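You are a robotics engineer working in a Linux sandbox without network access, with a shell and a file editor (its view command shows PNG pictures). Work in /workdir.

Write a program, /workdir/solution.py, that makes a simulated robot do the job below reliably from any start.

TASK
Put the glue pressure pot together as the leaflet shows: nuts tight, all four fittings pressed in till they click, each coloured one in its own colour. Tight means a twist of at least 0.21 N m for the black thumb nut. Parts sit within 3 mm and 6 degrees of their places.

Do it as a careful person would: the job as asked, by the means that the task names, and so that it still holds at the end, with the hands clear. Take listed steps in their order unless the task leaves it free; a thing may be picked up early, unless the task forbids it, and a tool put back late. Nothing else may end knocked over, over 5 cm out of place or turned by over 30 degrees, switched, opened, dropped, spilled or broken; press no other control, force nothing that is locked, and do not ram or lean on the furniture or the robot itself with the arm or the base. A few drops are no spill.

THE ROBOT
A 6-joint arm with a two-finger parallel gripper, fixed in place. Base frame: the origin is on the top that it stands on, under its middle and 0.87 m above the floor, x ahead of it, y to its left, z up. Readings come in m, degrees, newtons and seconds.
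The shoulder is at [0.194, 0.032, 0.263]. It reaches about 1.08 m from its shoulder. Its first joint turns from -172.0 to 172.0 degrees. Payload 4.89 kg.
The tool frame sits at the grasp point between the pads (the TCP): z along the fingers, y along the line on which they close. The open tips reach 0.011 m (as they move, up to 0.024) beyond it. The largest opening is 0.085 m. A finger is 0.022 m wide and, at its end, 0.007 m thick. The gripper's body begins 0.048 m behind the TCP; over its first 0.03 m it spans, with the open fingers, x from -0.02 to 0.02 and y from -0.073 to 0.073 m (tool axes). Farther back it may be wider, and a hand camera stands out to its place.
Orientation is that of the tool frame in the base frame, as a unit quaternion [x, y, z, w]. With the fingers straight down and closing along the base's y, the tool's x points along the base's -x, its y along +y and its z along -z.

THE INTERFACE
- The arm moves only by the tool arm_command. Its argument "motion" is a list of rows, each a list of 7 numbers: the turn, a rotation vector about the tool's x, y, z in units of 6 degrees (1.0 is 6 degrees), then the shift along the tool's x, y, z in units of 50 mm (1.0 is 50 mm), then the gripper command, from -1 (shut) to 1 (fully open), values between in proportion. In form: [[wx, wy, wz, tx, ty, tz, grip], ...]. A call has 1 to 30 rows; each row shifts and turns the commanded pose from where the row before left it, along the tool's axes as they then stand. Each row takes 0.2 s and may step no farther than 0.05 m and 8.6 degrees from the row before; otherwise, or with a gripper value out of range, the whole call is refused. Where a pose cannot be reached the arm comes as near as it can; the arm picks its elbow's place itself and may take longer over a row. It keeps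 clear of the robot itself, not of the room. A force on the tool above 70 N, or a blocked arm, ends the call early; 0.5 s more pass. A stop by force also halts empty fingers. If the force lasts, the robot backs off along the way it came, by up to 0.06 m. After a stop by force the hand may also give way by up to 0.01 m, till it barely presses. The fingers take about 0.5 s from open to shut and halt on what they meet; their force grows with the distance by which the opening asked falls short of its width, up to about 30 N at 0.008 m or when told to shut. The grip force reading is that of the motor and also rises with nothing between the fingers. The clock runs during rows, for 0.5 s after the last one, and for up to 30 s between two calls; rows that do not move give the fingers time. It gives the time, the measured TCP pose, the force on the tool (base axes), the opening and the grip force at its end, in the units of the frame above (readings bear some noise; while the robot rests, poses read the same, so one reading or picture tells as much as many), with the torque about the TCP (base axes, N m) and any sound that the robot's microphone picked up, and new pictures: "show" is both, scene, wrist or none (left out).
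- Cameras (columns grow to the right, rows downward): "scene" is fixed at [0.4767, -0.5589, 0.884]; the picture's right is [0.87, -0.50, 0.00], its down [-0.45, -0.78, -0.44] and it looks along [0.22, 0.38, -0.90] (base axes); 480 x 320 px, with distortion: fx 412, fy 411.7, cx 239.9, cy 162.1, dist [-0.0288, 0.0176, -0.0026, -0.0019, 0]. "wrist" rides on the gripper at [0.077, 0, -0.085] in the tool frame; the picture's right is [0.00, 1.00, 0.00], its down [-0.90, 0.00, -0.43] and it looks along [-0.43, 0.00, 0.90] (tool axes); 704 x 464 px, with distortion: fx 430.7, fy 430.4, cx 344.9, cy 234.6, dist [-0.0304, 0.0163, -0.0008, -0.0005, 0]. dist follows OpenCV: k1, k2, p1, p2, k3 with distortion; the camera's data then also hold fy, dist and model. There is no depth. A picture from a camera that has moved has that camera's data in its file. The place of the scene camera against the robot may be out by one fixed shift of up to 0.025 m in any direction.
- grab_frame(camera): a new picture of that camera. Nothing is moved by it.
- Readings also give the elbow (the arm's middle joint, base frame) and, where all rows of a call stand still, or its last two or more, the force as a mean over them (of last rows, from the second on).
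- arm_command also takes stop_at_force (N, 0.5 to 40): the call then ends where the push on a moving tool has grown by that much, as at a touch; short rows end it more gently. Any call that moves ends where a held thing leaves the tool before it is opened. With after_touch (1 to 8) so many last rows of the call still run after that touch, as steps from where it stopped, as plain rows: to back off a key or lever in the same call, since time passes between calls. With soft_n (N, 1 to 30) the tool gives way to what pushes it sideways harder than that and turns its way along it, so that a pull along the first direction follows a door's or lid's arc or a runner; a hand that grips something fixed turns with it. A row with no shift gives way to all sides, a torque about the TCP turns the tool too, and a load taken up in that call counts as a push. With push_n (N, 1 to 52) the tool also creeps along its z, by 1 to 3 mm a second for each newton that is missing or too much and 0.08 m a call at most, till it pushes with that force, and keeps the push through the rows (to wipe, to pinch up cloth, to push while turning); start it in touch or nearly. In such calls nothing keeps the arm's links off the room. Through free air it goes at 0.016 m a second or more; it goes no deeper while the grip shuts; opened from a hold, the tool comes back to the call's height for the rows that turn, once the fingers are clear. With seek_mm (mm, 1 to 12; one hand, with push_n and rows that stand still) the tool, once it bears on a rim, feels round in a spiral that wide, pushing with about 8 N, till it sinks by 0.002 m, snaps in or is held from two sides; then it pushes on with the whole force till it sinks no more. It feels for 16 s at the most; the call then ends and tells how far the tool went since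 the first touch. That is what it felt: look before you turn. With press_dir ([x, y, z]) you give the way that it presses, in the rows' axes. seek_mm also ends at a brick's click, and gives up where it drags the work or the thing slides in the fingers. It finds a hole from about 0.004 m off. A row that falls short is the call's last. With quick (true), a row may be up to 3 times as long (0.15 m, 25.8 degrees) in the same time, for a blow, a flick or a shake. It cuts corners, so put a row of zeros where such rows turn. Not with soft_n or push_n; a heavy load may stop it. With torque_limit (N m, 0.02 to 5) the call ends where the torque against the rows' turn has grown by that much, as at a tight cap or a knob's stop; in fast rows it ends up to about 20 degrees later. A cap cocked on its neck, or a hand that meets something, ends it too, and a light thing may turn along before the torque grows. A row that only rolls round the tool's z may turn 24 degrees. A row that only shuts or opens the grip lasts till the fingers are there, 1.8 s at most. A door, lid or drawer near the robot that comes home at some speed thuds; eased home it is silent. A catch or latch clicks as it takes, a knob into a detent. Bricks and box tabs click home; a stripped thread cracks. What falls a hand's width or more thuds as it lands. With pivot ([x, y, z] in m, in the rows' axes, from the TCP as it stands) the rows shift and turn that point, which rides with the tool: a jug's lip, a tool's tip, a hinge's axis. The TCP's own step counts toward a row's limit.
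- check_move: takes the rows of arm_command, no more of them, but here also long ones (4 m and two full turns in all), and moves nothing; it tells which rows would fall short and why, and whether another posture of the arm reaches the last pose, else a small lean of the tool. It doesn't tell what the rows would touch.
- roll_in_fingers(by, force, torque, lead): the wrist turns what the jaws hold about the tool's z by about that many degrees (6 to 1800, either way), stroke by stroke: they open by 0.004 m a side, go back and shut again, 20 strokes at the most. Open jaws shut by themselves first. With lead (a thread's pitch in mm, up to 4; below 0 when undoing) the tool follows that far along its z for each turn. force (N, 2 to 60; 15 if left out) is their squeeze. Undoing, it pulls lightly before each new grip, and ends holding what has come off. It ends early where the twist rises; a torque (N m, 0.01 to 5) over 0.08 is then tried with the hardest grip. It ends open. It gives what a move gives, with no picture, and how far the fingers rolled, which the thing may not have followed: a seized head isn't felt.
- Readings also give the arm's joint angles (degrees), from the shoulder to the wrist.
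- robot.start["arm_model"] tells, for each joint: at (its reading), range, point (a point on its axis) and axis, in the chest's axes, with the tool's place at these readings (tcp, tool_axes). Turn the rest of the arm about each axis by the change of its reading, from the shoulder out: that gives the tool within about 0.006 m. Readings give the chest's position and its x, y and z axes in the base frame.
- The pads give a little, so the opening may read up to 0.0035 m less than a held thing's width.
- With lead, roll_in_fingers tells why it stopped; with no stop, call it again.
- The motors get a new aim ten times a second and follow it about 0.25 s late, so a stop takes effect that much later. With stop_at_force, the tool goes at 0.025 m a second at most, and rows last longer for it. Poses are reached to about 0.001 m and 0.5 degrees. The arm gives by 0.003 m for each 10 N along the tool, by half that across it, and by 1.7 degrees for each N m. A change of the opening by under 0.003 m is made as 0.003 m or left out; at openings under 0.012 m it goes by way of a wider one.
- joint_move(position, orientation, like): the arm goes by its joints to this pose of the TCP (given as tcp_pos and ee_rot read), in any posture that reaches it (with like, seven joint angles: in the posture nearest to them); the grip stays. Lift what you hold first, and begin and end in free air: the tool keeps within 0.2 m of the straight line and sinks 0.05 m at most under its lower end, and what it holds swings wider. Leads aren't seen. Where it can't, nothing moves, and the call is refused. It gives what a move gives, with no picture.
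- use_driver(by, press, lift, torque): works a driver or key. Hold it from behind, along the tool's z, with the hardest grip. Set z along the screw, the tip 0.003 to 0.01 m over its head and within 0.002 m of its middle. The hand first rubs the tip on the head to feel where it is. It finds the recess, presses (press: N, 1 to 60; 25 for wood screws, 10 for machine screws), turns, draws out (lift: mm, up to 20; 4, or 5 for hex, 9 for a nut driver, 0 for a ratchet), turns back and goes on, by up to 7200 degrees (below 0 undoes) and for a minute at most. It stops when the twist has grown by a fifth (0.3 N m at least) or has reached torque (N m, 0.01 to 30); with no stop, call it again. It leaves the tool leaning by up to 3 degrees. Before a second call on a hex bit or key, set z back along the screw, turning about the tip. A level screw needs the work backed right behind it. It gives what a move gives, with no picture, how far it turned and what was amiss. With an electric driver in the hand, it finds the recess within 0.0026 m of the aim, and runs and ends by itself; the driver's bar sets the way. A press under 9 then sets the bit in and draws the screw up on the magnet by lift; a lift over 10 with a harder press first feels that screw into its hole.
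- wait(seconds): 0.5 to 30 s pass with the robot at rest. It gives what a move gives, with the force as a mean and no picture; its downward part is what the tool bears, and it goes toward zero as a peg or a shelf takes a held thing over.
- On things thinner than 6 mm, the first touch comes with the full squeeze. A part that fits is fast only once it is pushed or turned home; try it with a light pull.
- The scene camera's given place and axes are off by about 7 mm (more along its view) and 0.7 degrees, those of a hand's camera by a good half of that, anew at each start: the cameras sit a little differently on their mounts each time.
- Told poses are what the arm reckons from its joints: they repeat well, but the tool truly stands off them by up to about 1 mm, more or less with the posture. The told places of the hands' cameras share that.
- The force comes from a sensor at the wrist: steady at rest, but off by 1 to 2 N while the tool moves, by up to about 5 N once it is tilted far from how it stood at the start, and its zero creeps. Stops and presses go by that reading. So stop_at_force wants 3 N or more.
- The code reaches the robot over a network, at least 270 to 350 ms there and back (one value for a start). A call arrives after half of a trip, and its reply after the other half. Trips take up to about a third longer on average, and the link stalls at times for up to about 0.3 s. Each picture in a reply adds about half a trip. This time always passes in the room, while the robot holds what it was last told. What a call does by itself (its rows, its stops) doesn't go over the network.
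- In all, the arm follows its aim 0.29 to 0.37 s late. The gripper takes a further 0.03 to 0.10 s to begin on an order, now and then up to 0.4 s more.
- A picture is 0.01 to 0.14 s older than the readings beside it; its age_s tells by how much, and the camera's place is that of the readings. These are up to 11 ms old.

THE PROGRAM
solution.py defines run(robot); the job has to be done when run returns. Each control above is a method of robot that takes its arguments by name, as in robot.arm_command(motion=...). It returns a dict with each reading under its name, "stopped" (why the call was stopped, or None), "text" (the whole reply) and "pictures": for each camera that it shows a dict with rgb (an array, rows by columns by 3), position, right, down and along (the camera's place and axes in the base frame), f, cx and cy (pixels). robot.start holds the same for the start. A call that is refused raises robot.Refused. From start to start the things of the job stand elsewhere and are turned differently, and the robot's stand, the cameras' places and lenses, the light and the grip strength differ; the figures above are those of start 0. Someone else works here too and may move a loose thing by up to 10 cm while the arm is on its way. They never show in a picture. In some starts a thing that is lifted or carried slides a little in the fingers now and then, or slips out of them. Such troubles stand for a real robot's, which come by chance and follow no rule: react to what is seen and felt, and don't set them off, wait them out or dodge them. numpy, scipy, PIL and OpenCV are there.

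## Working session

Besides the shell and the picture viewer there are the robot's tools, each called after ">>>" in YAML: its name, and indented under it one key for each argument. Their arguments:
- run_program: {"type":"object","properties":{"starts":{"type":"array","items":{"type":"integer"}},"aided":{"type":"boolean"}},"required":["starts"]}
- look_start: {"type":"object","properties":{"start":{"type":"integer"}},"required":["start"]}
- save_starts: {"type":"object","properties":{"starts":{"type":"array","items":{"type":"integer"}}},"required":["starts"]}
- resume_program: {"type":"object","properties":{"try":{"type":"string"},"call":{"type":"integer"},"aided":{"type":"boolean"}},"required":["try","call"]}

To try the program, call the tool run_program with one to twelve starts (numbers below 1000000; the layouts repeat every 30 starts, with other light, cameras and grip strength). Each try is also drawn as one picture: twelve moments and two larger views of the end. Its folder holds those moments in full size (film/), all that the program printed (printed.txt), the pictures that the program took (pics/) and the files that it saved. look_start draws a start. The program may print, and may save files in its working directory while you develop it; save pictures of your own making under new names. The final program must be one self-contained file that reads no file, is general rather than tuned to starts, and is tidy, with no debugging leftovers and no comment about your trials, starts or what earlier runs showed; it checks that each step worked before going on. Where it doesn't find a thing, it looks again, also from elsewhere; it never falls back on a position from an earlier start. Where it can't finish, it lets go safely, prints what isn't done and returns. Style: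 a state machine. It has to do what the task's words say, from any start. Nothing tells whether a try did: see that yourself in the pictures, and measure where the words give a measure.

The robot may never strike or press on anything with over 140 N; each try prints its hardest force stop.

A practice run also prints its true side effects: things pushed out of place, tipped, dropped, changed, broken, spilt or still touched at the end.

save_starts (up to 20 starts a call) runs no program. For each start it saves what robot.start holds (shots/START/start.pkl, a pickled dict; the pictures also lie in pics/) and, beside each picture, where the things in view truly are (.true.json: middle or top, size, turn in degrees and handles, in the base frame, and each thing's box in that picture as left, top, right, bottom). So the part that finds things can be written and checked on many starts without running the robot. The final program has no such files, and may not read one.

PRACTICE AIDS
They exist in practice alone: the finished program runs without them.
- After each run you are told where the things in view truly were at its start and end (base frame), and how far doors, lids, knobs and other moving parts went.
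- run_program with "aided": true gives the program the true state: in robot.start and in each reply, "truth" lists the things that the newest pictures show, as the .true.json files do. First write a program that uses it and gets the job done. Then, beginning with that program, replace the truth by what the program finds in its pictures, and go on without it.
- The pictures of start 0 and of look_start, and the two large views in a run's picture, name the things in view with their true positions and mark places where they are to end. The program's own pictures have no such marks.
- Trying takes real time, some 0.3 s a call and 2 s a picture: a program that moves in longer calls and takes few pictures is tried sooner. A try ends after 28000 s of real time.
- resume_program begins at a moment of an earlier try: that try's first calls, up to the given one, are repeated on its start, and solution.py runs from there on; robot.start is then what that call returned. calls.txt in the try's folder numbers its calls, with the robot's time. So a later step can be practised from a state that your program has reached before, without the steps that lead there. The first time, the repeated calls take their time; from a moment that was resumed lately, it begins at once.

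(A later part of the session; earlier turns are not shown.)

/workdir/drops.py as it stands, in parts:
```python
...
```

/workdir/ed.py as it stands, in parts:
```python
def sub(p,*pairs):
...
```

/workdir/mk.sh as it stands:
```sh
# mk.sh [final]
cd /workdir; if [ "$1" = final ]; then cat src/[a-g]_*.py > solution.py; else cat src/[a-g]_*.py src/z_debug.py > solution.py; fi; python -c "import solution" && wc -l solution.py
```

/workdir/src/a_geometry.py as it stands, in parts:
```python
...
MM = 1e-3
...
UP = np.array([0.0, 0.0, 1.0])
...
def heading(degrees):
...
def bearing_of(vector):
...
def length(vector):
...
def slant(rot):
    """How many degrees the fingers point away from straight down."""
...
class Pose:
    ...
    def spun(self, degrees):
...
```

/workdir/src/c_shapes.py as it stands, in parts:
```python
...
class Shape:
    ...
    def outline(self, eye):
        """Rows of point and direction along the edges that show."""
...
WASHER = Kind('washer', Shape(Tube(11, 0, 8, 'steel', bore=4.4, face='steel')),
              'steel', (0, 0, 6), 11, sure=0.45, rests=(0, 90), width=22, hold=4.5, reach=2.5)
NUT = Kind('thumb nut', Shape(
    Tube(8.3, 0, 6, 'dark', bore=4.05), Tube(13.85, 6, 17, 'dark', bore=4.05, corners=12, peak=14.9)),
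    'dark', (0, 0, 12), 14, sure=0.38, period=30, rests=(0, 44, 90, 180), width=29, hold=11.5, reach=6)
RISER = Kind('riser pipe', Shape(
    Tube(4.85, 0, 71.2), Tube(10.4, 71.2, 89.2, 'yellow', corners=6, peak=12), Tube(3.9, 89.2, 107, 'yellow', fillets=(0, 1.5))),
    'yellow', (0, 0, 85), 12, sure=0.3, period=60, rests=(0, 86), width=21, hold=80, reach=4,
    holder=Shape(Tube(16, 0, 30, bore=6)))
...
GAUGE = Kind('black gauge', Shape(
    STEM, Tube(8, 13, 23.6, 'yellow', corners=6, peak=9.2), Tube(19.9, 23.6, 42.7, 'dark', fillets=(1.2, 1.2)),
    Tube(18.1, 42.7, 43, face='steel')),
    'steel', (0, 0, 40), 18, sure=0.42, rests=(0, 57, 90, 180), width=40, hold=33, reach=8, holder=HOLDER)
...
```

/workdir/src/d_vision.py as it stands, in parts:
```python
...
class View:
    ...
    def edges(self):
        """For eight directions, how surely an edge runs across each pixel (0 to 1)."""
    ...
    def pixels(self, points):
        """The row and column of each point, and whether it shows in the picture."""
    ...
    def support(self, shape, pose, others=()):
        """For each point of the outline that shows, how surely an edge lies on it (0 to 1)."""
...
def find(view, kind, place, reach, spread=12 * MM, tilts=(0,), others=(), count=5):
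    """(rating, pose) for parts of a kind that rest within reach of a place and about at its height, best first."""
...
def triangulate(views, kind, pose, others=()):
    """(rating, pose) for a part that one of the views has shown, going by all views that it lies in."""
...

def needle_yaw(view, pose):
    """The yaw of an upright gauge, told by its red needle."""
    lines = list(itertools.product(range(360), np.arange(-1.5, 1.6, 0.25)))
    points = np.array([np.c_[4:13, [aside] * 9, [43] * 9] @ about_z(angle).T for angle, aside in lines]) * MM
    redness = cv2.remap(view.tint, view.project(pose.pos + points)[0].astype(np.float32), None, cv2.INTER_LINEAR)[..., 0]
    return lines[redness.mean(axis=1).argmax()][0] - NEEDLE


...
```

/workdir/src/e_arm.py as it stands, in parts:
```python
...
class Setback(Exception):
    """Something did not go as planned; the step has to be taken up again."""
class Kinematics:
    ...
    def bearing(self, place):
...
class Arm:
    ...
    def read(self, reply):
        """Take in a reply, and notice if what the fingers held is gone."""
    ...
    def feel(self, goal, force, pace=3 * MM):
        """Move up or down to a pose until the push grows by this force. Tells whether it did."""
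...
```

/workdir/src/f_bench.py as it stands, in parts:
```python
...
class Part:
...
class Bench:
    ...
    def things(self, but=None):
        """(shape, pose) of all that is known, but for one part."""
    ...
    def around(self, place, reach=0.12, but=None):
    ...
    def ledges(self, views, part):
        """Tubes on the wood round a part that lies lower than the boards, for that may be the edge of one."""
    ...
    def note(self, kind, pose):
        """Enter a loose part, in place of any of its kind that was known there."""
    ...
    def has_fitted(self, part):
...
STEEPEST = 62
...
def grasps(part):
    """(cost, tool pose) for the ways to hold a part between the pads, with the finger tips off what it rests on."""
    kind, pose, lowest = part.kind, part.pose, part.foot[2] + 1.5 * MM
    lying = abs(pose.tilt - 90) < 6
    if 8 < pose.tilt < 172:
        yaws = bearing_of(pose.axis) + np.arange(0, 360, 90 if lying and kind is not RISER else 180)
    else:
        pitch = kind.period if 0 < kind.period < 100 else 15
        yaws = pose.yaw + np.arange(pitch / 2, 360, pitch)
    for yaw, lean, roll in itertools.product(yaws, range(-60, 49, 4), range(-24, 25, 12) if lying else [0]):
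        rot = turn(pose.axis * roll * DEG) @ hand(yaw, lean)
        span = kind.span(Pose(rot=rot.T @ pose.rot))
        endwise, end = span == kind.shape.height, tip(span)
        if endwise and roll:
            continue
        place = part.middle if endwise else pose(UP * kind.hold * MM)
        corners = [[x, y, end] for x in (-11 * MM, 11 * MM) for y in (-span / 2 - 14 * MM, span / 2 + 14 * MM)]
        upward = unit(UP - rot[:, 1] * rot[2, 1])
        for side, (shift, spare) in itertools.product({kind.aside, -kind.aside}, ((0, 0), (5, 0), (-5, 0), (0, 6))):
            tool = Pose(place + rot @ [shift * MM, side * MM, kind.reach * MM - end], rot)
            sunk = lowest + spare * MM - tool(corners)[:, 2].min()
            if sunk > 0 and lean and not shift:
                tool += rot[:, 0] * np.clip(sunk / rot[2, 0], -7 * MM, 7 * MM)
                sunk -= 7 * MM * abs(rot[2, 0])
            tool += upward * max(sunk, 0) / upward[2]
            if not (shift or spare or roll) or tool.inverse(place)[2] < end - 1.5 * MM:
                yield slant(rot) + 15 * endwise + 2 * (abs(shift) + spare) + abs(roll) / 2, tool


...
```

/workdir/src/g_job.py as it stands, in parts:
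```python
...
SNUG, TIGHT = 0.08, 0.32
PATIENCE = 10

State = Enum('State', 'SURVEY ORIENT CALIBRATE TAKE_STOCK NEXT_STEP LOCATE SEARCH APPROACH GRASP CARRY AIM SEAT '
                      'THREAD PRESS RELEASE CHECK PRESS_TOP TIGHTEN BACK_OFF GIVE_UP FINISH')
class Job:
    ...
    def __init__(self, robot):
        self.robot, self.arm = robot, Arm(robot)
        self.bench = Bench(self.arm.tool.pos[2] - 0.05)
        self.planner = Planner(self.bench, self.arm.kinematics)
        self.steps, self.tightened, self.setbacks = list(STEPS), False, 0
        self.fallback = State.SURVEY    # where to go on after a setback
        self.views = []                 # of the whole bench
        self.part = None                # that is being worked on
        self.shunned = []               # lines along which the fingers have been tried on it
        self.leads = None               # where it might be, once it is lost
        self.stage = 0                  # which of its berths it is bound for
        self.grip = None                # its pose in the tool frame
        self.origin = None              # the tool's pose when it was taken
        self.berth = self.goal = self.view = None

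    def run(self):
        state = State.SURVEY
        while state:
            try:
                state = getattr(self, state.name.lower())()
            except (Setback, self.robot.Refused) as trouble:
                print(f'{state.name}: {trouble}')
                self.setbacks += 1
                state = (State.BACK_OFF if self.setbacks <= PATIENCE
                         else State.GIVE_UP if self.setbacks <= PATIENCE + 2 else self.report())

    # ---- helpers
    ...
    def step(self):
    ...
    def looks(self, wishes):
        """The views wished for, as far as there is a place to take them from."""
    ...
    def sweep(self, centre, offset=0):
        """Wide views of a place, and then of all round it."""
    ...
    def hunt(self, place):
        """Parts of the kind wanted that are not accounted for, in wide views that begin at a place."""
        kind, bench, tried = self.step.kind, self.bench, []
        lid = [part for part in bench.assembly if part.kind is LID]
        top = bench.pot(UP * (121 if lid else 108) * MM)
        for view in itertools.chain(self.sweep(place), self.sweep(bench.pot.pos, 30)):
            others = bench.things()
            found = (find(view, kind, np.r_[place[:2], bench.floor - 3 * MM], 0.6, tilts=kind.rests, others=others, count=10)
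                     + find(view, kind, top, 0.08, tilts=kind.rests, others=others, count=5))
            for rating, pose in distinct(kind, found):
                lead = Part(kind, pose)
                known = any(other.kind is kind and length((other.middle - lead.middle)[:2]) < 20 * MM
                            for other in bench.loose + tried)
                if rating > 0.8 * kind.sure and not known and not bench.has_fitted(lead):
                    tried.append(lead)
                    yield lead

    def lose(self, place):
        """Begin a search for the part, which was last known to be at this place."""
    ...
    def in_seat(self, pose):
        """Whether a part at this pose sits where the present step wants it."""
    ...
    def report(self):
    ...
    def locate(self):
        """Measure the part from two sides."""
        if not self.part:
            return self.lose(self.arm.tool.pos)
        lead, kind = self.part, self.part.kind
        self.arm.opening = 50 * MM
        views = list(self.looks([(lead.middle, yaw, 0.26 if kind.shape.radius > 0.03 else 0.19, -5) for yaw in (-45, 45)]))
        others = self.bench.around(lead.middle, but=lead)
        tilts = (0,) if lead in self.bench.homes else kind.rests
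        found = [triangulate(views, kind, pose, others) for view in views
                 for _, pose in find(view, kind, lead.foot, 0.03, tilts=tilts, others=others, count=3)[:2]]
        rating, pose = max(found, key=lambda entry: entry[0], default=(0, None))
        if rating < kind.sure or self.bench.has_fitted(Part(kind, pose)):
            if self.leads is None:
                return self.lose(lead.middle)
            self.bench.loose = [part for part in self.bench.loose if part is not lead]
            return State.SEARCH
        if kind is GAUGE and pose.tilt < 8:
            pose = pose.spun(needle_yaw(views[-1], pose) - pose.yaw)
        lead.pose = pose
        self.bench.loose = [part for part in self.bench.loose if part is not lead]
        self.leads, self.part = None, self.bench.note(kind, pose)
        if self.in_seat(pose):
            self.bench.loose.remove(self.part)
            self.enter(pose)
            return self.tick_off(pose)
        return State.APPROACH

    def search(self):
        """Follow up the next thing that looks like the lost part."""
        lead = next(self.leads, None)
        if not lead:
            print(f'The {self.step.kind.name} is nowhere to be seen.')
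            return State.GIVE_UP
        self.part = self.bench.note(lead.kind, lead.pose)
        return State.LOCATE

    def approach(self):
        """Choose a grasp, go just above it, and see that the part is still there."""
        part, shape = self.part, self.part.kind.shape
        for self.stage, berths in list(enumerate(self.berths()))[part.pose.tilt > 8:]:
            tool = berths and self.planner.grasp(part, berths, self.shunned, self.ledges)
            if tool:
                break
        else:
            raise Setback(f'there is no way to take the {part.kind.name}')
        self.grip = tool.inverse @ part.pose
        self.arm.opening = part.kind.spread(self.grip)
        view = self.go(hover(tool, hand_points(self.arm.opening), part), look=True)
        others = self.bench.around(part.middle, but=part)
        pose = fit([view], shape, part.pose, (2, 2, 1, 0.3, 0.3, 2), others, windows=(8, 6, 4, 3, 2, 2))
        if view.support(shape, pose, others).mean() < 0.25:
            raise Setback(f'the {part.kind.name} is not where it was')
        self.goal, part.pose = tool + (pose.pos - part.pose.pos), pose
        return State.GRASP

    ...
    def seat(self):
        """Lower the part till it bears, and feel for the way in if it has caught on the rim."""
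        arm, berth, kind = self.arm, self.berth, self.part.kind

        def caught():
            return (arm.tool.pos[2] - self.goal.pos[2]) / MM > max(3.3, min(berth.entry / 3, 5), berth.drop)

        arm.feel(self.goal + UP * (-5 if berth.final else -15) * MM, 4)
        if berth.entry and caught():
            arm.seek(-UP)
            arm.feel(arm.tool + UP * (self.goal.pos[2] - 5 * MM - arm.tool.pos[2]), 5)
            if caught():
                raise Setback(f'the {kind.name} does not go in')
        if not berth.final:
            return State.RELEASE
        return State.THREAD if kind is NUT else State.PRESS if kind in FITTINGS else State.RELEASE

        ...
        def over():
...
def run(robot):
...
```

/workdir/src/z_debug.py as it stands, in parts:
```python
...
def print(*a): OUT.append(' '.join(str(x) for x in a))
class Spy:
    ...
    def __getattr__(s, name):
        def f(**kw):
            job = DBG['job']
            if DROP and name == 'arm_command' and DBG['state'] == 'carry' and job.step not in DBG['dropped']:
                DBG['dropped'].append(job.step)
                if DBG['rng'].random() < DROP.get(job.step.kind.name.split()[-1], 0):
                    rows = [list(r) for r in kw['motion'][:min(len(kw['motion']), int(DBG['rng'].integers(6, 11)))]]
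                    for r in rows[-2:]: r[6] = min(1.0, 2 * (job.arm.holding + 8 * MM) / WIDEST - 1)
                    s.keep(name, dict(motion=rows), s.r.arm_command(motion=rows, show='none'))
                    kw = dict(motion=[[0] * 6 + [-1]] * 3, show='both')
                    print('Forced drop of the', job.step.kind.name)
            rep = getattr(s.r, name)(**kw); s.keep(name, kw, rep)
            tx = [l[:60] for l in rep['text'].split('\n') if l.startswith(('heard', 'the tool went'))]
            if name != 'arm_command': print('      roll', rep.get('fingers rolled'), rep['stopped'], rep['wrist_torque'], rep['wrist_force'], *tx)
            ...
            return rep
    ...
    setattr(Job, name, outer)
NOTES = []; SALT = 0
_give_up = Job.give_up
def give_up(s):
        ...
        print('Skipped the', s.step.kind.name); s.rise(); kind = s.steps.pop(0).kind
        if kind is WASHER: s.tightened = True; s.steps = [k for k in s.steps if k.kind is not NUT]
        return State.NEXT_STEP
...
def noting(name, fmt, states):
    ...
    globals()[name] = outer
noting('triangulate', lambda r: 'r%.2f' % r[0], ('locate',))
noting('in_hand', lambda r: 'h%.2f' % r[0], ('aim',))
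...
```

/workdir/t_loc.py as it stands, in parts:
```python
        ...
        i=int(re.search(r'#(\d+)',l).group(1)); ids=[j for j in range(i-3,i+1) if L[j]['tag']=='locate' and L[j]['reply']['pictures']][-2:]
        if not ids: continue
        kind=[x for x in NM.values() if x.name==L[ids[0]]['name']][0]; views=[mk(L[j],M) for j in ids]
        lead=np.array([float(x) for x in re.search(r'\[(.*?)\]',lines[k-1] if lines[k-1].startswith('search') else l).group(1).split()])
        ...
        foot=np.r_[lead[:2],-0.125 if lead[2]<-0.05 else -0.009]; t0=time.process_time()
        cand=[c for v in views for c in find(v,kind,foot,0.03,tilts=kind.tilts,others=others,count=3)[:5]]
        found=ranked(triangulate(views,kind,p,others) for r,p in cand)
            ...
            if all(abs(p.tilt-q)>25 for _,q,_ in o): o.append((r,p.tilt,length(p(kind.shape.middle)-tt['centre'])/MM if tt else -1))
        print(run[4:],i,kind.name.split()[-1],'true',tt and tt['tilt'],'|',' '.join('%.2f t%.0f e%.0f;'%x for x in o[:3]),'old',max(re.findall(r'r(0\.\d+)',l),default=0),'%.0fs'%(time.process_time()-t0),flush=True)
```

```bash
cd /workdir && export OMP_NUM_THREADS=1 OPENBLAS_NUM_THREADS=1; python - <<'E'
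from ed import sub
sub('f_bench.py',
'''    lying = abs(pose.tilt - 90) < 6
    if 8 < pose.tilt < 172:
        yaws = bearing_of(pose.axis) + np.arange(0, 360, 90 if lying and kind is not RISER else 180)
    else:
        pitch = kind.period if 0 < kind.period < 100 else 15
        yaws = pose.yaw + np.arange(pitch / 2, 360, pitch)
    for yaw, lean, roll in itertools.product(yaws, range(-60, 49, 4), range(-24, 25, 12) if lying else [0]):
''','''    if 8 < pose.tilt < 172:
        pitch = 90 if abs(pose.tilt - 90) < 6 and kind is not RISER else 180
        yaws, rolls = bearing_of(pose.axis) + np.arange(0, 360, pitch), range(-60, 61, 12)
    else:
        pitch = kind.period if 0 < kind.period < 100 else 15
        yaws, rolls = pose.yaw + np.arange(pitch / 2, 360, pitch), [0]
    for yaw, lean, roll in itertools.product(yaws, range(-60, 49, 4), rolls):
''',
'''        if endwise and roll:
''','''        if endwise and roll or abs(rot[2, 1]) > 0.5 or slant(rot) > STEEPEST:
''',
'''+ abs(roll) / 2, tool''','''+ 30 * abs(rot[2, 1]), tool''')
sub('d_vision.py',
'''def needle_yaw(view, pose):''','''def identify(views, kind, place, tilts, others):
    """(rating, pose) for the part near a place. Of poses that fit alike, it takes that which accounts for more edges."""
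    def evidence(entry):
        return entry[0] * math.sqrt(sum(view.pixels(view.outline(kind.shape, entry[1], others)[0])[2].sum() for view in views))

    leads = [pose for view in views
             for _, pose in find(view, kind, place, 0.03, tilts=tilts, others=others, count=3)[:2 + len(tilts) // 3]]
    return max((triangulate(views, kind, pose, others) for pose in leads), key=evidence, default=(0, None))


def needle_yaw(view, pose):''')
sub('c_shapes.py',"'steel', (0, 0, 6), 11, sure=0.45,","'steel', (0, 0, 6), 11, sure=0.28,")
sub('g_job.py',
'''        """Measure the part from two sides."""
        if not self.part:
            return self.lose(self.arm.tool.pos)
        lead, kind = self.part, self.part.kind
        self.arm.opening = 50 * MM
        views = list(self.looks([(lead.middle, yaw, 0.26 if kind.shape.radius > 0.03 else 0.19, -5) for yaw in (-45, 45)]))
        others = self.bench.around(lead.middle, but=lead)
        tilts = (0,) if lead in self.bench.homes else kind.rests
        found = [triangulate(views, kind, pose, others) for view in views
                 for _, pose in find(view, kind, lead.foot, 0.03, tilts=tilts, others=others, count=3)[:2]]
        rating, pose = max(found, key=lambda entry: entry[0], default=(0, None))
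        if rating < kind.sure or self.bench.has_fitted(Part(kind, pose)):
            if self.leads is None:
                return self.lose(lead.middle)
            self.bench.loose = [part for part in self.bench.loose if part is not lead]
            return State.SEARCH
        if kind is GAUGE and pose.tilt < 8:
            pose = pose.spun(needle_yaw(views[-1], pose) - pose.yaw)
        lead.pose = pose
        self.bench.loose = [part for part in self.bench.loose if part is not lead]
        self.leads, self.part = None, self.bench.note(kind, pose)
        if self.in_seat(pose):
            self.bench.loose.remove(self.part)
''','''        """Measure the part from two sides, or if it has strayed, from three sides that the pot leaves open."""
        if not self.part:
            return self.lose(self.arm.tool.pos)
        bench, lead, kind = self.bench, self.part, self.part.kind
        stray, inward = lead not in bench.homes, bench.pot.pos - lead.middle
        facing = bearing_of(inward) - self.arm.kinematics.bearing(lead.middle) if stray and length(inward[:2]) < 0.16 else 0
        distance, self.arm.opening = 0.26 if kind.shape.radius > 0.03 else 0.19, 50 * MM
        angles = ((-55, 5), (0, 15), (55, 5)) if stray else ((-45, -5), (45, -5))
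        views = list(self.looks([(lead.middle, facing + yaw, distance, lean) for yaw, lean in angles]))
        rating, pose = identify(views, kind, lead.foot, kind.tilts if stray else (0,), bench.around(lead.middle, but=lead))
        bench.loose = [part for part in bench.loose if part is not lead]
        if rating < (kind.sure if lead.foot[2] < bench.floor + 0.05 else SURE_ON_POT) or bench.has_fitted(Part(kind, pose)):
            return self.lose(lead.middle) if self.leads is None else State.SEARCH
        if kind is GAUGE and pose.tilt < 8:
            pose = pose.spun(needle_yaw(views[-1], pose) - pose.yaw)
        lead.pose = pose
        self.leads, self.part = None, bench.note(kind, pose)
        self.ledges = bench.ledges(views, self.part)
        if self.in_seat(pose):
            bench.loose.remove(self.part)
''',
'''PATIENCE = 10
''','''SURE_ON_POT = 0.45
PATIENCE = 10
''',
'''        self.leads = None               # where it might be, once it is lost
''','''        self.leads = None               # where it might be, once it is lost
        self.ledges = None              # edges of boards beside it
''',
'''        """Parts of the kind wanted that are not accounted for, in wide views that begin at a place."""
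''','''        """Parts of the kind wanted that are not accounted for: round a place, then at the foot of the pot, then all over."""
''',
'''        for view in itertools.chain(self.sweep(place), self.sweep(bench.pot.pos, 30)):
            others = bench.things()
            found = (find(view, kind, np.r_[place[:2], bench.floor - 3 * MM], 0.6, tilts=kind.rests, others=others, count=10)
                     + find(view, kind, top, 0.08, tilts=kind.rests, others=others, count=5))
''','''        outward = self.arm.kinematics.bearing(top)
        foot = self.looks([(bench.pot.pos + 0.09 * heading(outward + angle), angle + 180, 0.27, 5) for angle in range(0, 360, 60)])
        for count, view in enumerate(itertools.chain(self.sweep(place), foot, self.sweep(bench.pot.pos, 30))):
            others, tilts = bench.things(), kind.rests if count < 7 else kind.tilts
            found = (find(view, kind, np.r_[place[:2], bench.floor - 3 * MM], 0.6, tilts=tilts, others=others, count=8)
                     + [(rating * kind.sure / SURE_ON_POT, pose)
                        for rating, pose in find(view, kind, top, 0.08, tilts=kind.rests, others=others, count=5)])
''',
'''                if rating > 0.8 * kind.sure and not known''','''                if rating > 0.75 * kind.sure and not known''',
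'''            print(f'The {self.step.kind.name} is nowhere to be seen.')
            return State.GIVE_UP
''','''            self.part, self.setbacks = None, self.setbacks + PATIENCE // 2
            raise Setback(f'the {self.step.kind.name} is nowhere to be seen')
''',
'''        if view.support(shape, pose, others).mean() < 0.25:
            raise Setback(f'the {part.kind.name} is not where it was')
''','''        support = view.support(shape, pose, others)
        if support.mean() < 0.25 and len(support) > 15:
            raise Setback(f'the {part.kind.name} is not where it was')
''',
'''        arm.feel(self.goal + UP * (-5 if berth.final else -15) * MM, 4)
''','''        if not arm.feel(self.goal + UP * (-5 if berth.final else -15) * MM, 4) and berth.final and kind is NUT:
            self.stage, self.goal = 1, None
            raise Setback('the nut does not bear on its stud')
''',
'''                self.setbacks += 1
                state = (State.BACK_OFF if self.setbacks <= PATIENCE
                         else State.GIVE_UP if self.setbacks <= PATIENCE + 2 else self.report())
''','''                self.setbacks += 1
                state = (State.BACK_OFF if self.setbacks <= PATIENCE
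                         else State.GIVE_UP if self.setbacks <= 2 * PATIENCE else self.report())
''')
sub('z_debug.py',"noting('triangulate', lambda r: 'r%.2f' % r[0], ('locate',))","noting('identify', lambda r: 'r%.2f' % r[0], ('locate',))",
"        if kind is WASHER: s.tightened","        if kind in (WASHER, NUT): s.tightened",
"s.steps = [k for k in s.steps if k.kind is not NUT]","s.steps = [k for k in s.steps if k.kind not in (NUT, WASHER)]",
"int(DBG['rng'].integers(6, 11))","int(DBG['rng'].integers(7, 12))","SALT = 0","SALT = 1")
s=open('t_loc.py').read()
a=s.index("        cand=[c for v"); b=s.index("        print(run[4:]")
s=s[:a]+"        r,p=identify(views,kind,foot,kind.tilts,others); o=[(r,p.tilt,length(p(kind.shape.middle)-tt['centre'])/MM if tt else -1)] if p else []\n"+s[b:]
s=s.replace("        if not ids: continue\n","        if not ids or L[ids[0]]['name'] not in ('thumb nut','washer'): continue\n")
open('t_loc.py','w').write(s)
E
grep -c "" src/g_job.py; grep -h "^seat *nut" runs/01[89]*/out.txt | awk -F'at ' '{print $2}' | awk -F']' '{print $1}' | awk '{print $NF}' | sort -n | tr '\n' ' '
(python t_loc.py 020_start8 020_start2 020_start3 > tmp/a.txt 2>&1 &  python t_gap.py 14 NUT GAUGE > tmp/b.txt 2>&1; wait); cat tmp/a.txt tmp/b.txt
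```

```text
538
c0.0 c0.0 c0.0 c0.0 c0.0 c0.0 c0.0 c0.0 c0.0 c0.0 c0.0 c0.0 c0.0 c0.0 c0.0 c0.0 c0.0 c0.0 c0.0 c0.0 c0.0 c0.0 c0.0 c0.0 c0.0 c0.0 c0.0 c0.0 c0.0 c0.0 c0.0 c0.0 c0.0 c0.0 c0.0 c0.0 c0.0 c0.0 c0.0 c0.0 c0.0 c0.0 c0.0 c0.0 c0.0 c0.0 c0.0 c0.0 c0.0 c0.0 start8 79 washer true 0 | 0.76 t0 e1; old 0.76 2s
start8 129 nut true 180 | 0.27 t152 e162; old 0.29 13s
start8 131 nut true 180 | 0.61 t180 e1; old 0.61 6s
start8 142 nut true 180 | 0.63 t180 e1; old 0.66 5s
start8 168 nut true 0 | 0.70 t0 e1; old 0.70 5s
start2 104 washer true 0 | 0.78 t0 e1; old 0.78 2s
start2 127 nut true 180 | 0.18 t105 e157; old 0.18 13s
start2 129 nut true 180 | 0.54 t180 e1; old 0.54 6s
start3 77 washer true 0 | 0.75 t0 e1; old 0.75 3s
start3 100 washer true 0 | 0.74 t0 e1; old 0.74 3s
start3 124 washer true 0 | 0.71 t0 e1; old 0.71 3s
start3 158 nut true 0 | 0.74 t0 e1; old 0.74 5s
thumb nut 0 82:1 83:1 84:1 84:1 86:1 91:1 95:1 100:1 103:0 106:0 107:0 112:0 126:0 134:0 max t 3
thumb nut 44 80:2t44 85:1 88:2rt44 88:1r 91:1 100:1r 101:2t44 103:1 113:1 114:1r 115:1 115:1r 116:2rt44 133:1r max t 3
thumb nut 90 83:1 83:1 93:2et44 94:1 97:2et44 105:2et44 111:2rt52 115:1 119:1r 124:1r 126:1 133:1 133:2rt44 135:1 max t 5
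thumb nut 180 88:2t76 93:2t76 97:2t76 97:2t76 98:2t76 98:2t76 99:2t76 102:2t76 102:2t76 106:2t76 122:2t76 126:2t76 131:2t76 133:2t76 max t 4
black gauge 57 83:X 85:X 87:X 88:X 90:X 91:2rt57 94:X 97:2rt57 98:X 106:1r 111:1r 119:1 121:1 132:1 max t 5
black gauge 90 85:2et57 85:2et57 86:1 92:X 92:1r 95:X 100:2et57 107:2rt57 112:2t65 112:2rt57 113:1 125:2et57 132:1r 133:1 max t 5
black gauge 180 92:2t89 92:2t81 93:2t81 98:2t81 98:2t81 100:2t89 101:2t89 101:2t97 116:2t73 116:2t81 119:2t81 124:2t81 130:2t81 133:2t81 max t 11
```

```bash
cd /workdir && sh mk.sh && cat > sm.sh <<'E'
# sm.sh RUN : setbacks per start
for d in runs/$1_start*; do echo "$(basename $d): $(grep -h '^[A-Z]' $d/out.txt | cut -c1-64 | sed 's/CARRY: the part slipped out of the fingers/slip/; s/Forced drop of the/FD/' | uniq -c | sed 's/^ *1 //; s/^ *//' | tr '\n' '|' | sed 's/FD \([a-z ]*\)|slip/FD \1/g' | cut -c1-${2:-900})"; done
E
cat > seg.sh <<'E'
# seg.sh RUN "text" N [nth]
awk -v a="$2" -v n=$3 -v m=${4:-1} 'index($0,a){c++; if(c==m){k=n}} k>0{print; k--}' runs/$1/out.txt | sed 's/  */ /g' | cut -c1-${W:-150}; echo
E
```

```text
1761 solution.py
```

>>> run_program:
  starts: [5,7,10,11,12,19]
  aided: true

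```text
start 5: the program ran to its end; ended at 2273 s after 404 calls; force stops 0; side effects: none; picture: runs/021_start5/film.png
truly, at the start (base frame, m): pressure pot middle [0.732, -0.19, -0.061], turned -28.0 degrees; glue strainer middle [0.854, -0.348, -0.084], turned -45.0 degrees; lid gasket middle [0.981, -0.412, -0.118], turned -45.0 degrees; pressure pot lid middle [0.548, 0.026, -0.107], turned -45.0 degrees; thick washer middle [0.587, -0.123, -0.118], turned -45.0 degrees; thick washer middle [0.631, -0.079, -0.118], turned -45.0 degrees; thick washer middle [0.675, -0.036, -0.118], turned -45.0 degrees; black thumb nut middle [0.408, -0.034, -0.113], turned -45.0 degrees; black thumb nut middle [0.456, -0.083, -0.113], turned -45.0 degrees; black thumb nut middle [0.504, -0.131, -0.113], turned -45.0 degrees; blue air regulator middle [0.798, -0.412, -0.089], turned -45.0 degrees; black pressure gauge middle [0.858, -0.472, -0.097], turned -45.0 degrees; red safety valve middle [0.918, -0.532, -0.095], turned -45.0 degrees; brass riser pipe middle [0.914, -0.288, -0.068], turned -45.0 degrees; lid board middle [0.539, -0.032, -0.126], turned -45.0 degrees
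truly, at the end (base frame, m): pressure pot middle [0.732, -0.19, -0.061], turned -28.0 degrees; lid gasket middle [0.727, -0.199, -0.021], turned -25.0 degrees; pressure pot lid middle [0.734, -0.189, -0.002], turned -28.0 degrees; thick washer middle [0.652, -0.201, -0.005], turned -43.0 degrees; thick washer middle [0.765, -0.132, -0.005], turned -43.0 degrees; thick washer middle [0.719, -0.144, -0.005], turned -37.0 degrees; black thumb nut middle [0.504, -0.131, -0.113], turned -45.0 degrees; blue air regulator middle [0.708, -0.165, 0.014], turned -59.0 degrees; black pressure gauge middle [0.71, -0.235, 0.006], turned -29.0 degrees; red safety valve middle [0.769, -0.198, 0.008], turned -28.0 degrees; brass riser pipe middle [0.729, -0.199, -0.005], turned -29.0 degrees; pressure pot leaflet middle [0.962, -0.006, 0.003], turned -61.0 degrees; fittings board middle [0.917, -0.412, -0.111], turned -45.0 degrees; lid board middle [0.539, -0.032, -0.126], turned -45.0 degrees
 seen
Skipped the washer
Forced drop of the black gauge
CARRY: the part slipped out of the fingers
SEARCH: the black gauge is nowhere to be seen
Forced drop of the red valve
CARRY: the part slipped out of the fingers
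The pressure pot is put together.

start 7: the program ran to its end; ended at 2093 s after 409 calls; force stops 0; side effects: none; picture: runs/021_start7/film.png
truly, at the start (base frame, m): pressure pot middle [0.706, -0.189, -0.061], turned -41.0 degrees; glue strainer middle [0.854, -0.348, -0.084], turned -45.0 degrees; lid gasket middle [0.981, -0.412, -0.118], turned -45.0 degrees; pressure pot lid middle [0.538, 0.028, -0.107], turned -43.0 degrees; thick washer middle [0.583, -0.119, -0.118], turned -43.0 degrees; thick washer middle [0.625, -0.074, -0.118], turned -43.0 degrees; thick washer middle [0.667, -0.028, -0.118], turned -43.0 degrees; black thumb nut middle [0.401, -0.039, -0.113], turned -43.0 degrees; black thumb nut middle [0.451, -0.085, -0.113], turned -43.0 degrees; black thumb nut middle [0.501, -0.132, -0.113], turned -43.0 degrees; blue air regulator middle [0.798, -0.412, -0.089], turned -45.0 degrees; black pressure gauge middle [0.858, -0.472, -0.097], turned -45.0 degrees; red safety valve middle [0.918, -0.532, -0.095], turned -45.0 degrees; brass riser pipe middle [0.914, -0.288, -0.068], turned -45.0 degrees; lid board middle [0.531, -0.031, -0.126], turned -43.0 degrees
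truly, at the end (base frame, m): pressure pot middle [0.704, -0.192, -0.061], turned -37.0 degrees; lid gasket middle [0.698, -0.2, -0.021], turned 33.0 degrees; pressure pot lid middle [0.705, -0.188, -0.002], turned -37.0 degrees; black thumb nut middle [0.728, -0.269, 0.007], turned -133.0 degrees; black thumb nut middle [0.623, -0.189, 0.007], turned 136.0 degrees; black thumb nut middle [0.744, -0.138, 0.007], turned -5.0 degrees; blue air regulator middle [0.683, -0.161, 0.014], turned -36.0 degrees; black pressure gauge middle [0.674, -0.23, 0.006], turned -38.0 degrees; red safety valve middle [0.738, -0.203, 0.008], turned -35.0 degrees; brass riser pipe middle [0.698, -0.198, -0.005], turned -37.0 degrees; pressure pot leaflet middle [0.944, -0.005, 0.003], turned -31.0 degrees; lid board middle [0.529, -0.036, -0.126], turned -43.0 degrees; fittings board middle [0.918, -0.412, -0.111], turned -45.0 degrees
pped out of the fingers
Forced drop of the thumb nut
CARRY: the part slipped out of the fingers
Forced drop of the black gauge
CARRY: the part slipped out of the fingers
LOCATE: the arm did not get where it was going
The pressure pot is put together.

start 10: the program ran to its end; ended at 4064 s after 688 calls; force stops 0; side effects: none; picture: runs/021_start10/film.png
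truly, at the start (base frame, m): pressure pot middle [0.744, -0.258, -0.061], turned -37.0 degrees; glue strainer middle [0.854, -0.348, -0.084], turned -45.0 degrees; lid gasket middle [0.982, -0.411, -0.118], turned -45.0 degrees; pressure pot lid middle [0.544, 0.035, -0.107], turned -45.0 degrees; thick washer middle [0.583, -0.114, -0.118], turned -45.0 degrees; thick washer middle [0.627, -0.07, -0.118], turned -45.0 degrees; thick washer middle [0.671, -0.027, -0.118], turned -45.0 degrees; black thumb nut middle [0.405, -0.026, -0.113], turned -45.0 degrees; black thumb nut middle [0.453, -0.074, -0.113], turned -45.0 degrees; black thumb nut middle [0.5, -0.123, -0.113], turned -45.0 degrees; blue air regulator middle [0.798, -0.411, -0.089], turned -45.0 degrees; black pressure gauge middle [0.858, -0.471, -0.097], turned -45.0 degrees; red safety valve middle [0.918, -0.532, -0.095], turned -45.0 degrees; brass riser pipe middle [0.914, -0.288, -0.068], turned -45.0 degrees; pressure pot leaflet middle [0.863, 0.055, 0.003], turned -37.0 degrees; lid board middle [0.536, -0.023, -0.126], turned -45.0 degrees
truly, at the end (base frame, m): pressure pot middle [0.744, -0.258, -0.061], turned -37.0 degrees; lid gasket middle [0.862, -0.361, -0.118], turned 41.0 degrees; pressure pot lid middle [0.746, -0.255, -0.005], turned -37.0 degrees; thick washer middle [0.784, -0.205, -0.008], turned -37.0 degrees; thick washer middle [0.663, -0.256, -0.008], turned -96.0 degrees; thick washer middle [0.718, -0.176, -0.126], turned -35.0 degrees; black thumb nut middle [0.405, -0.026, -0.113], turned -45.0 degrees; black thumb nut middle [0.453, -0.074, -0.113], turned -45.0 degrees; black thumb nut middle [0.5, -0.123, -0.113], turned -45.0 degrees; blue air regulator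 middle [0.723, -0.228, 0.011], turned -35.0 degrees; black pressure gauge middle [0.715, -0.297, 0.003], turned 84.0 degrees; red safety valve middle [0.864, -0.387, -0.113], turned -20.0 degrees; brass riser pipe middle [0.935, -0.32, -0.113], turned 152.0 degrees; fittings board middle [0.919, -0.41, -0.111], turned -45.0 degrees; yellow cloth middle [1.157, -0.298, -0.114], its own corners [[1.128, -0.333, -0.111], [1.225, -0.393, -0.129], [1.09, -0.297, -0.119], [1.131, -0.224, -0.125]], 23% lying open
ve
APPROACH: there is no way to take the red valve
APPROACH: there is no way to take the red valve
APPROACH: there is no way to take the red valve
APPROACH: there is no way to take the red valve
Skipped the red valve
The pressure pot is put together.

start 11: the program ran to its end; ended at 2091 s after 384 calls; force stops 0; side effects: none; picture: runs/021_start11/film.png
truly, at the start (base frame, m): pressure pot middle [0.693, -0.233, -0.061], turned -22.0 degrees; glue strainer middle [0.858, -0.342, -0.084], turned -43.0 degrees; lid gasket middle [0.987, -0.401, -0.118], turned -43.0 degrees; pressure pot lid middle [0.53, 0.026, -0.107], turned -41.0 degrees; thick washer middle [0.581, -0.119, -0.118], turned -41.0 degrees; thick washer middle [0.621, -0.072, -0.118], turned -41.0 degrees; thick washer middle [0.661, -0.025, -0.118], turned -41.0 degrees; black thumb nut middle [0.396, -0.046, -0.113], turned -41.0 degrees; black thumb nut middle [0.447, -0.09, -0.113], turned -41.0 degrees; black thumb nut middle [0.499, -0.134, -0.113], turned -41.0 degrees; blue air regulator middle [0.803, -0.407, -0.089], turned -43.0 degrees; black pressure gauge middle [0.866, -0.465, -0.097], turned -43.0 degrees; red safety valve middle [0.928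, -0.523, -0.095], turned -43.0 degrees; brass riser pipe middle [0.916, -0.28, -0.068], turned -43.0 degrees; lid board middle [0.526, -0.032, -0.126], turned -41.0 degrees
truly, at the end (base frame, m): pressure pot middle [0.692, -0.232, -0.061], turned -22.0 degrees; lid gasket middle [0.688, -0.241, -0.021], turned 26.0 degrees; pressure pot lid middle [0.692, -0.228, -0.002], turned -22.0 degrees; black thumb nut middle [0.735, -0.3, 0.007], turned -20.0 degrees; black thumb nut middle [0.613, -0.251, 0.007], turned -23.0 degrees; black thumb nut middle [0.716, -0.17, 0.007], turned 35.0 degrees; blue air regulator middle [0.663, -0.208, 0.014], turned 98.0 degrees; black pressure gauge middle [0.673, -0.277, 0.006], turned -21.0 degrees; red safety valve middle [0.728, -0.234, 0.008], turned -24.0 degrees; brass riser pipe middle [0.688, -0.239, -0.005], turned -23.0 degrees; pressure pot leaflet middle [0.929, 0.019, 0.003], turned -40.0 degrees; fittings board middle [0.924, -0.403, -0.111], turned -43.0 degrees; lid board middle [0.526, -0.032, -0.126], turned -41.0 degrees
 out of the fingers
Forced drop of the blue regulator
CARRY: the part slipped out of the fingers
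Forced drop of the black gauge
CARRY: the part slipped out of the fingers
APPROACH: the black gauge is not where it was
The pressure pot is put together.

start 12: the program ran to its end; ended at 2331 s after 489 calls; force stops 0; side effects: none; picture: runs/021_start12/film.png
truly, at the start (base frame, m): pressure pot middle [0.749, -0.207, -0.061], turned -34.0 degrees; glue strainer middle [0.854, -0.348, -0.084], turned -45.0 degrees; lid gasket middle [0.982, -0.411, -0.118], turned -45.0 degrees; pressure pot lid middle [0.539, 0.031, -0.107], turned -39.0 degrees; thick washer middle [0.592, -0.113, -0.118], turned -39.0 degrees; thick washer middle [0.632, -0.065, -0.118], turned -39.0 degrees; thick washer middle [0.671, -0.018, -0.118], turned -39.0 degrees; black thumb nut middle [0.406, -0.044, -0.113], turned -39.0 degrees; black thumb nut middle [0.458, -0.087, -0.113], turned -39.0 degrees; black thumb nut middle [0.511, -0.131, -0.113], turned -39.0 degrees; blue air regulator middle [0.798, -0.411, -0.089], turned -45.0 degrees; black pressure gauge middle [0.858, -0.471, -0.097], turned -45.0 degrees; red safety valve middle [0.918, -0.532, -0.095], turned -45.0 degrees; brass riser pipe middle [0.914, -0.288, -0.068], turned -45.0 degrees; lid board middle [0.536, -0.028, -0.126], turned -39.0 degrees
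truly, at the end (base frame, m): pressure pot middle [0.748, -0.206, -0.061], turned -34.0 degrees; glue strainer middle [0.815, -0.255, -0.113], turned -40.0 degrees; lid gasket middle [0.742, -0.214, -0.021], turned 38.0 degrees; pressure pot lid middle [0.749, -0.203, -0.002], turned -34.0 degrees; black thumb nut middle [0.776, -0.282, 0.007], turned 25.0 degrees; black thumb nut middle [0.667, -0.209, 0.007], turned -3.0 degrees; black thumb nut middle [0.785, -0.151, 0.007], turned 24.0 degrees; blue air regulator middle [0.725, -0.178, 0.014], turned 27.0 degrees; black pressure gauge middle [0.72, -0.247, 0.006], turned -31.0 degrees; red safety valve middle [0.782, -0.216, 0.008], turned -34.0 degrees; brass riser pipe middle [0.743, -0.213, -0.005], turned -33.0 degrees; pressure pot leaflet middle [0.879, 0.043, 0.003], turned -37.0 degrees; fittings board middle [0.918, -0.414, -0.111], turned -45.0 degrees; lid board middle [0.536, -0.028, -0.126], turned -39.0 degrees
lose on the riser pipe
APPROACH: the riser pipe is not where it was
Forced drop of the blue regulator
CARRY: the part slipped out of the fingers
Forced drop of the red valve
CARRY: the part slipped out of the fingers
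The pressure pot is put together.

start 19: the program ran to its end; ended at 1595 s after 314 calls; force stops 0; side effects: none; picture: runs/021_start19/film.png
truly, at the start (base frame, m): pressure pot middle [0.744, -0.222, -0.061], turned -22.0 degrees; glue strainer middle [0.854, -0.348, -0.084], turned -45.0 degrees; lid gasket middle [0.982, -0.411, -0.118], turned -45.0 degrees; pressure pot lid middle [0.532, 0.028, -0.107], turned -40.0 degrees; thick washer middle [0.583, -0.117, -0.118], turned -40.0 degrees; thick washer middle [0.624, -0.07, -0.118], turned -40.0 degrees; thick washer middle [0.664, -0.022, -0.118], turned -40.0 degrees; black thumb nut middle [0.398, -0.044, -0.113], turned -40.0 degrees; black thumb nut middle [0.45, -0.088, -0.113], turned -40.0 degrees; black thumb nut middle [0.502, -0.133, -0.113], turned -40.0 degrees; blue air regulator middle [0.798, -0.411, -0.089], turned -45.0 degrees; black pressure gauge middle [0.858, -0.471, -0.097], turned -45.0 degrees; red safety valve middle [0.918, -0.532, -0.095], turned -45.0 degrees; brass riser pipe middle [0.914, -0.288, -0.068], turned -45.0 degrees
truly, at the end (base frame, m): pressure pot middle [0.72, -0.214, -0.061], turned -19.0 degrees; glue strainer middle [0.694, -0.208, -0.072], turned -53.0 degrees; lid gasket middle [0.857, -0.347, -0.118], turned -73.0 degrees; pressure pot lid middle [0.612, -0.071, -0.099], turned -50.0 degrees; thick washer middle [0.583, -0.117, -0.118], turned -40.0 degrees; thick washer middle [0.664, -0.023, -0.118], turned -40.0 degrees; black thumb nut middle [0.398, -0.044, -0.113], turned -40.0 degrees; black thumb nut middle [0.45, -0.088, -0.113], turned -40.0 degrees; black thumb nut middle [0.502, -0.133, -0.113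], turned -40.0 degrees; blue air regulator middle [0.798, -0.411, -0.089], turned -45.0 degrees; black pressure gauge middle [0.858, -0.471, -0.097], turned -45.0 degrees; red safety valve middle [0.918, -0.532, -0.095], turned -45.0 degrees; brass riser pipe middle [1.032, -0.259, -0.121], turned -85.0 degrees; lid board middle [0.528, -0.03, -0.126], turned -40.0 degrees; pressure pot leaflet middle [0.955, 0.01, 0.003], turned -40.0 degrees
as
AIM: the pot is not where it was
AIM: the pot is not where it was
AIM: the pot is not where it was
AIM: the pot is not where it was
GIVE_UP: the part slipped out of the fingers
Not done: fit the lid, fit the washer, fit the washer, fit the washer,
```

```bash
cd /workdir; export OMP_NUM_THREADS=1 OPENBLAS_NUM_THREADS=1; sh sm.sh 021 1300; python drops.py 021
```

```text
021_start10: FD strainer|2 SEARCH: the strainer is nowhere to be seen|Skipped the strainer|FD gasket|SEARCH: the gasket is nowhere to be seen|4 APPROACH: the gasket is not where it was|Skipped the gasket|FD lid|6 APPROACH: the lid is not where it was|FD washer|2 SEARCH: the washer is nowhere to be seen|Skipped the washer|FD riser pipe|10 APPROACH: there is no way to take the riser pipe|Skipped the riser pipe|FD black gauge|2 slip|SEAT: the black gauge does not go in|FD red valve|10 APPROACH: there is no way to take the red valve|Skipped the red valve|The pressure pot is put together.|
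021_start11: FD strainer|FD washer|FD washer|FD blue regulator|FD black gauge|APPROACH: the black gauge is not where it was|The pressure pot is put together.|
021_start12: FD strainer|APPROACH: there is no way to take the strainer|9 LOCATE: a pose is out of reach|Skipped the strainer|FD gasket|FD washer|FD thumb nut|FD thumb nut|FD riser pipe|GRASP: the fingers did not close on the riser pipe|APPROACH: the riser pipe is not where it was|FD blue regulator|FD red valve|The pressure pot is put together.|
021_start19: slip|2 LOCATE: the arm did not get where it was going|2 SEARCH: the strainer is nowhere to be seen|Skipped the strainer|APPROACH: the gasket is not where it was|FD gasket|8 CARRY: the arm did not get where it was going|Skipped the gasket|FD lid|10 AIM: the pot is not where it was|GIVE_UP: the part slipped out of the fingers|Not done: fit the lid, fit the washer, fit the washer, fit the w|
021_start5: FD gasket|FD washer|FD washer|2 SEARCH: the washer is nowhere to be seen|Skipped the washer|FD black gauge|SEARCH: the black gauge is nowhere to be seen|FD red valve|The pressure pot is put together.|
021_start7: FD gasket|FD lid|2 slip|FD thumb nut|FD thumb nut|FD black gauge|LOCATE: the arm did not get where it was going|The pressure pot is put together.|
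start10 25 strainer from r 1 h 214 -> r 6 z 36 tilt 90
start10 178 gasket from r 76 h 186 -> r 105 z 59 tilt 52
start10 246 lid from r 177 h 137 -> r 210 z 31 tilt 11
start10 326 washer from r 32 h 185 -> r 92 z 4 tilt 0
start10 468 pipe from r 45 h 245 -> r 203 z 17 tilt 86
start10 534 gauge from r 116 h 175 -> r 228 z 25 tilt 167
start10 583 gauge from r 107 h 162 -> r 154 z 20 tilt 91
start10 642 valve from r 156 h 163 -> r 175 z 17 tilt 90
start11 25 strainer from r 98 h 218 -> r 123 z 38 tilt 0
start11 74 washer from r 98 h 165 -> r 124 z 4 tilt 0
start11 98 washer from r 82 h 171 -> r 106 z 4 tilt 0
start11 237 regulator from r 117 h 202 -> r 105 z 13 tilt 88
start11 292 gauge from r 77 h 215 -> r 124 z 22 tilt 0
start12 25 strainer from r 101 h 225 -> r 99 z 20 tilt 86
start12 68 gasket from r 223 h 163 -> r 247 z 12 tilt 0
start12 104 washer from r 81 h 171 -> r 97 z 4 tilt 0
start12 155 nut from r 155 h 100 -> r 197 z 17 tilt 0
start12 195 nut from r 174 h 123 -> r 214 z 17 tilt 0
start12 299 pipe from r 46 h 246 -> r 142 z 9 tilt 86
start12 400 regulator from r 120 h 196 -> r 117 z 13 tilt 88
start12 468 valve from r 202 h 126 -> r 266 z 32 tilt 0
start19 24 strainer from r 2 h 166 -> r 18 z 58 tilt 0
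start19 203 gasket from r 137 h 183 -> r 173 z 28 tilt 15
start19 271 lid from r 155 h 136 -> r 203 z 29 tilt 5
start5 37 gasket from r 159 h 181 -> r 207 z 12 tilt 0
start5 75 washer from r 82 h 168 -> r 103 z 4 tilt 0
start5 115 washer from r 13 h 190 -> r 56 z 125 tilt 0
start5 288 gauge from r 176 h 125 -> r 252 z 30 tilt 180
start5 383 valve from r 157 h 147 -> r 222 z 32 tilt 0
start7 37 gasket from r 234 h 167 -> r 288 z 12 tilt 0
start7 61 lid from r 123 h 195 -> r 170 z 30 tilt 5
start7 112 washer from r 110 h 142 -> r 150 z 12 tilt 0
start7 166 nut from r 98 h 188 -> r 84 z 9 tilt 180
start7 235 nut from r 207 h 93 -> r 254 z 9 tilt 5
start7 333 gauge from r 142 h 179 -> r 137 z 22 tilt 180
```

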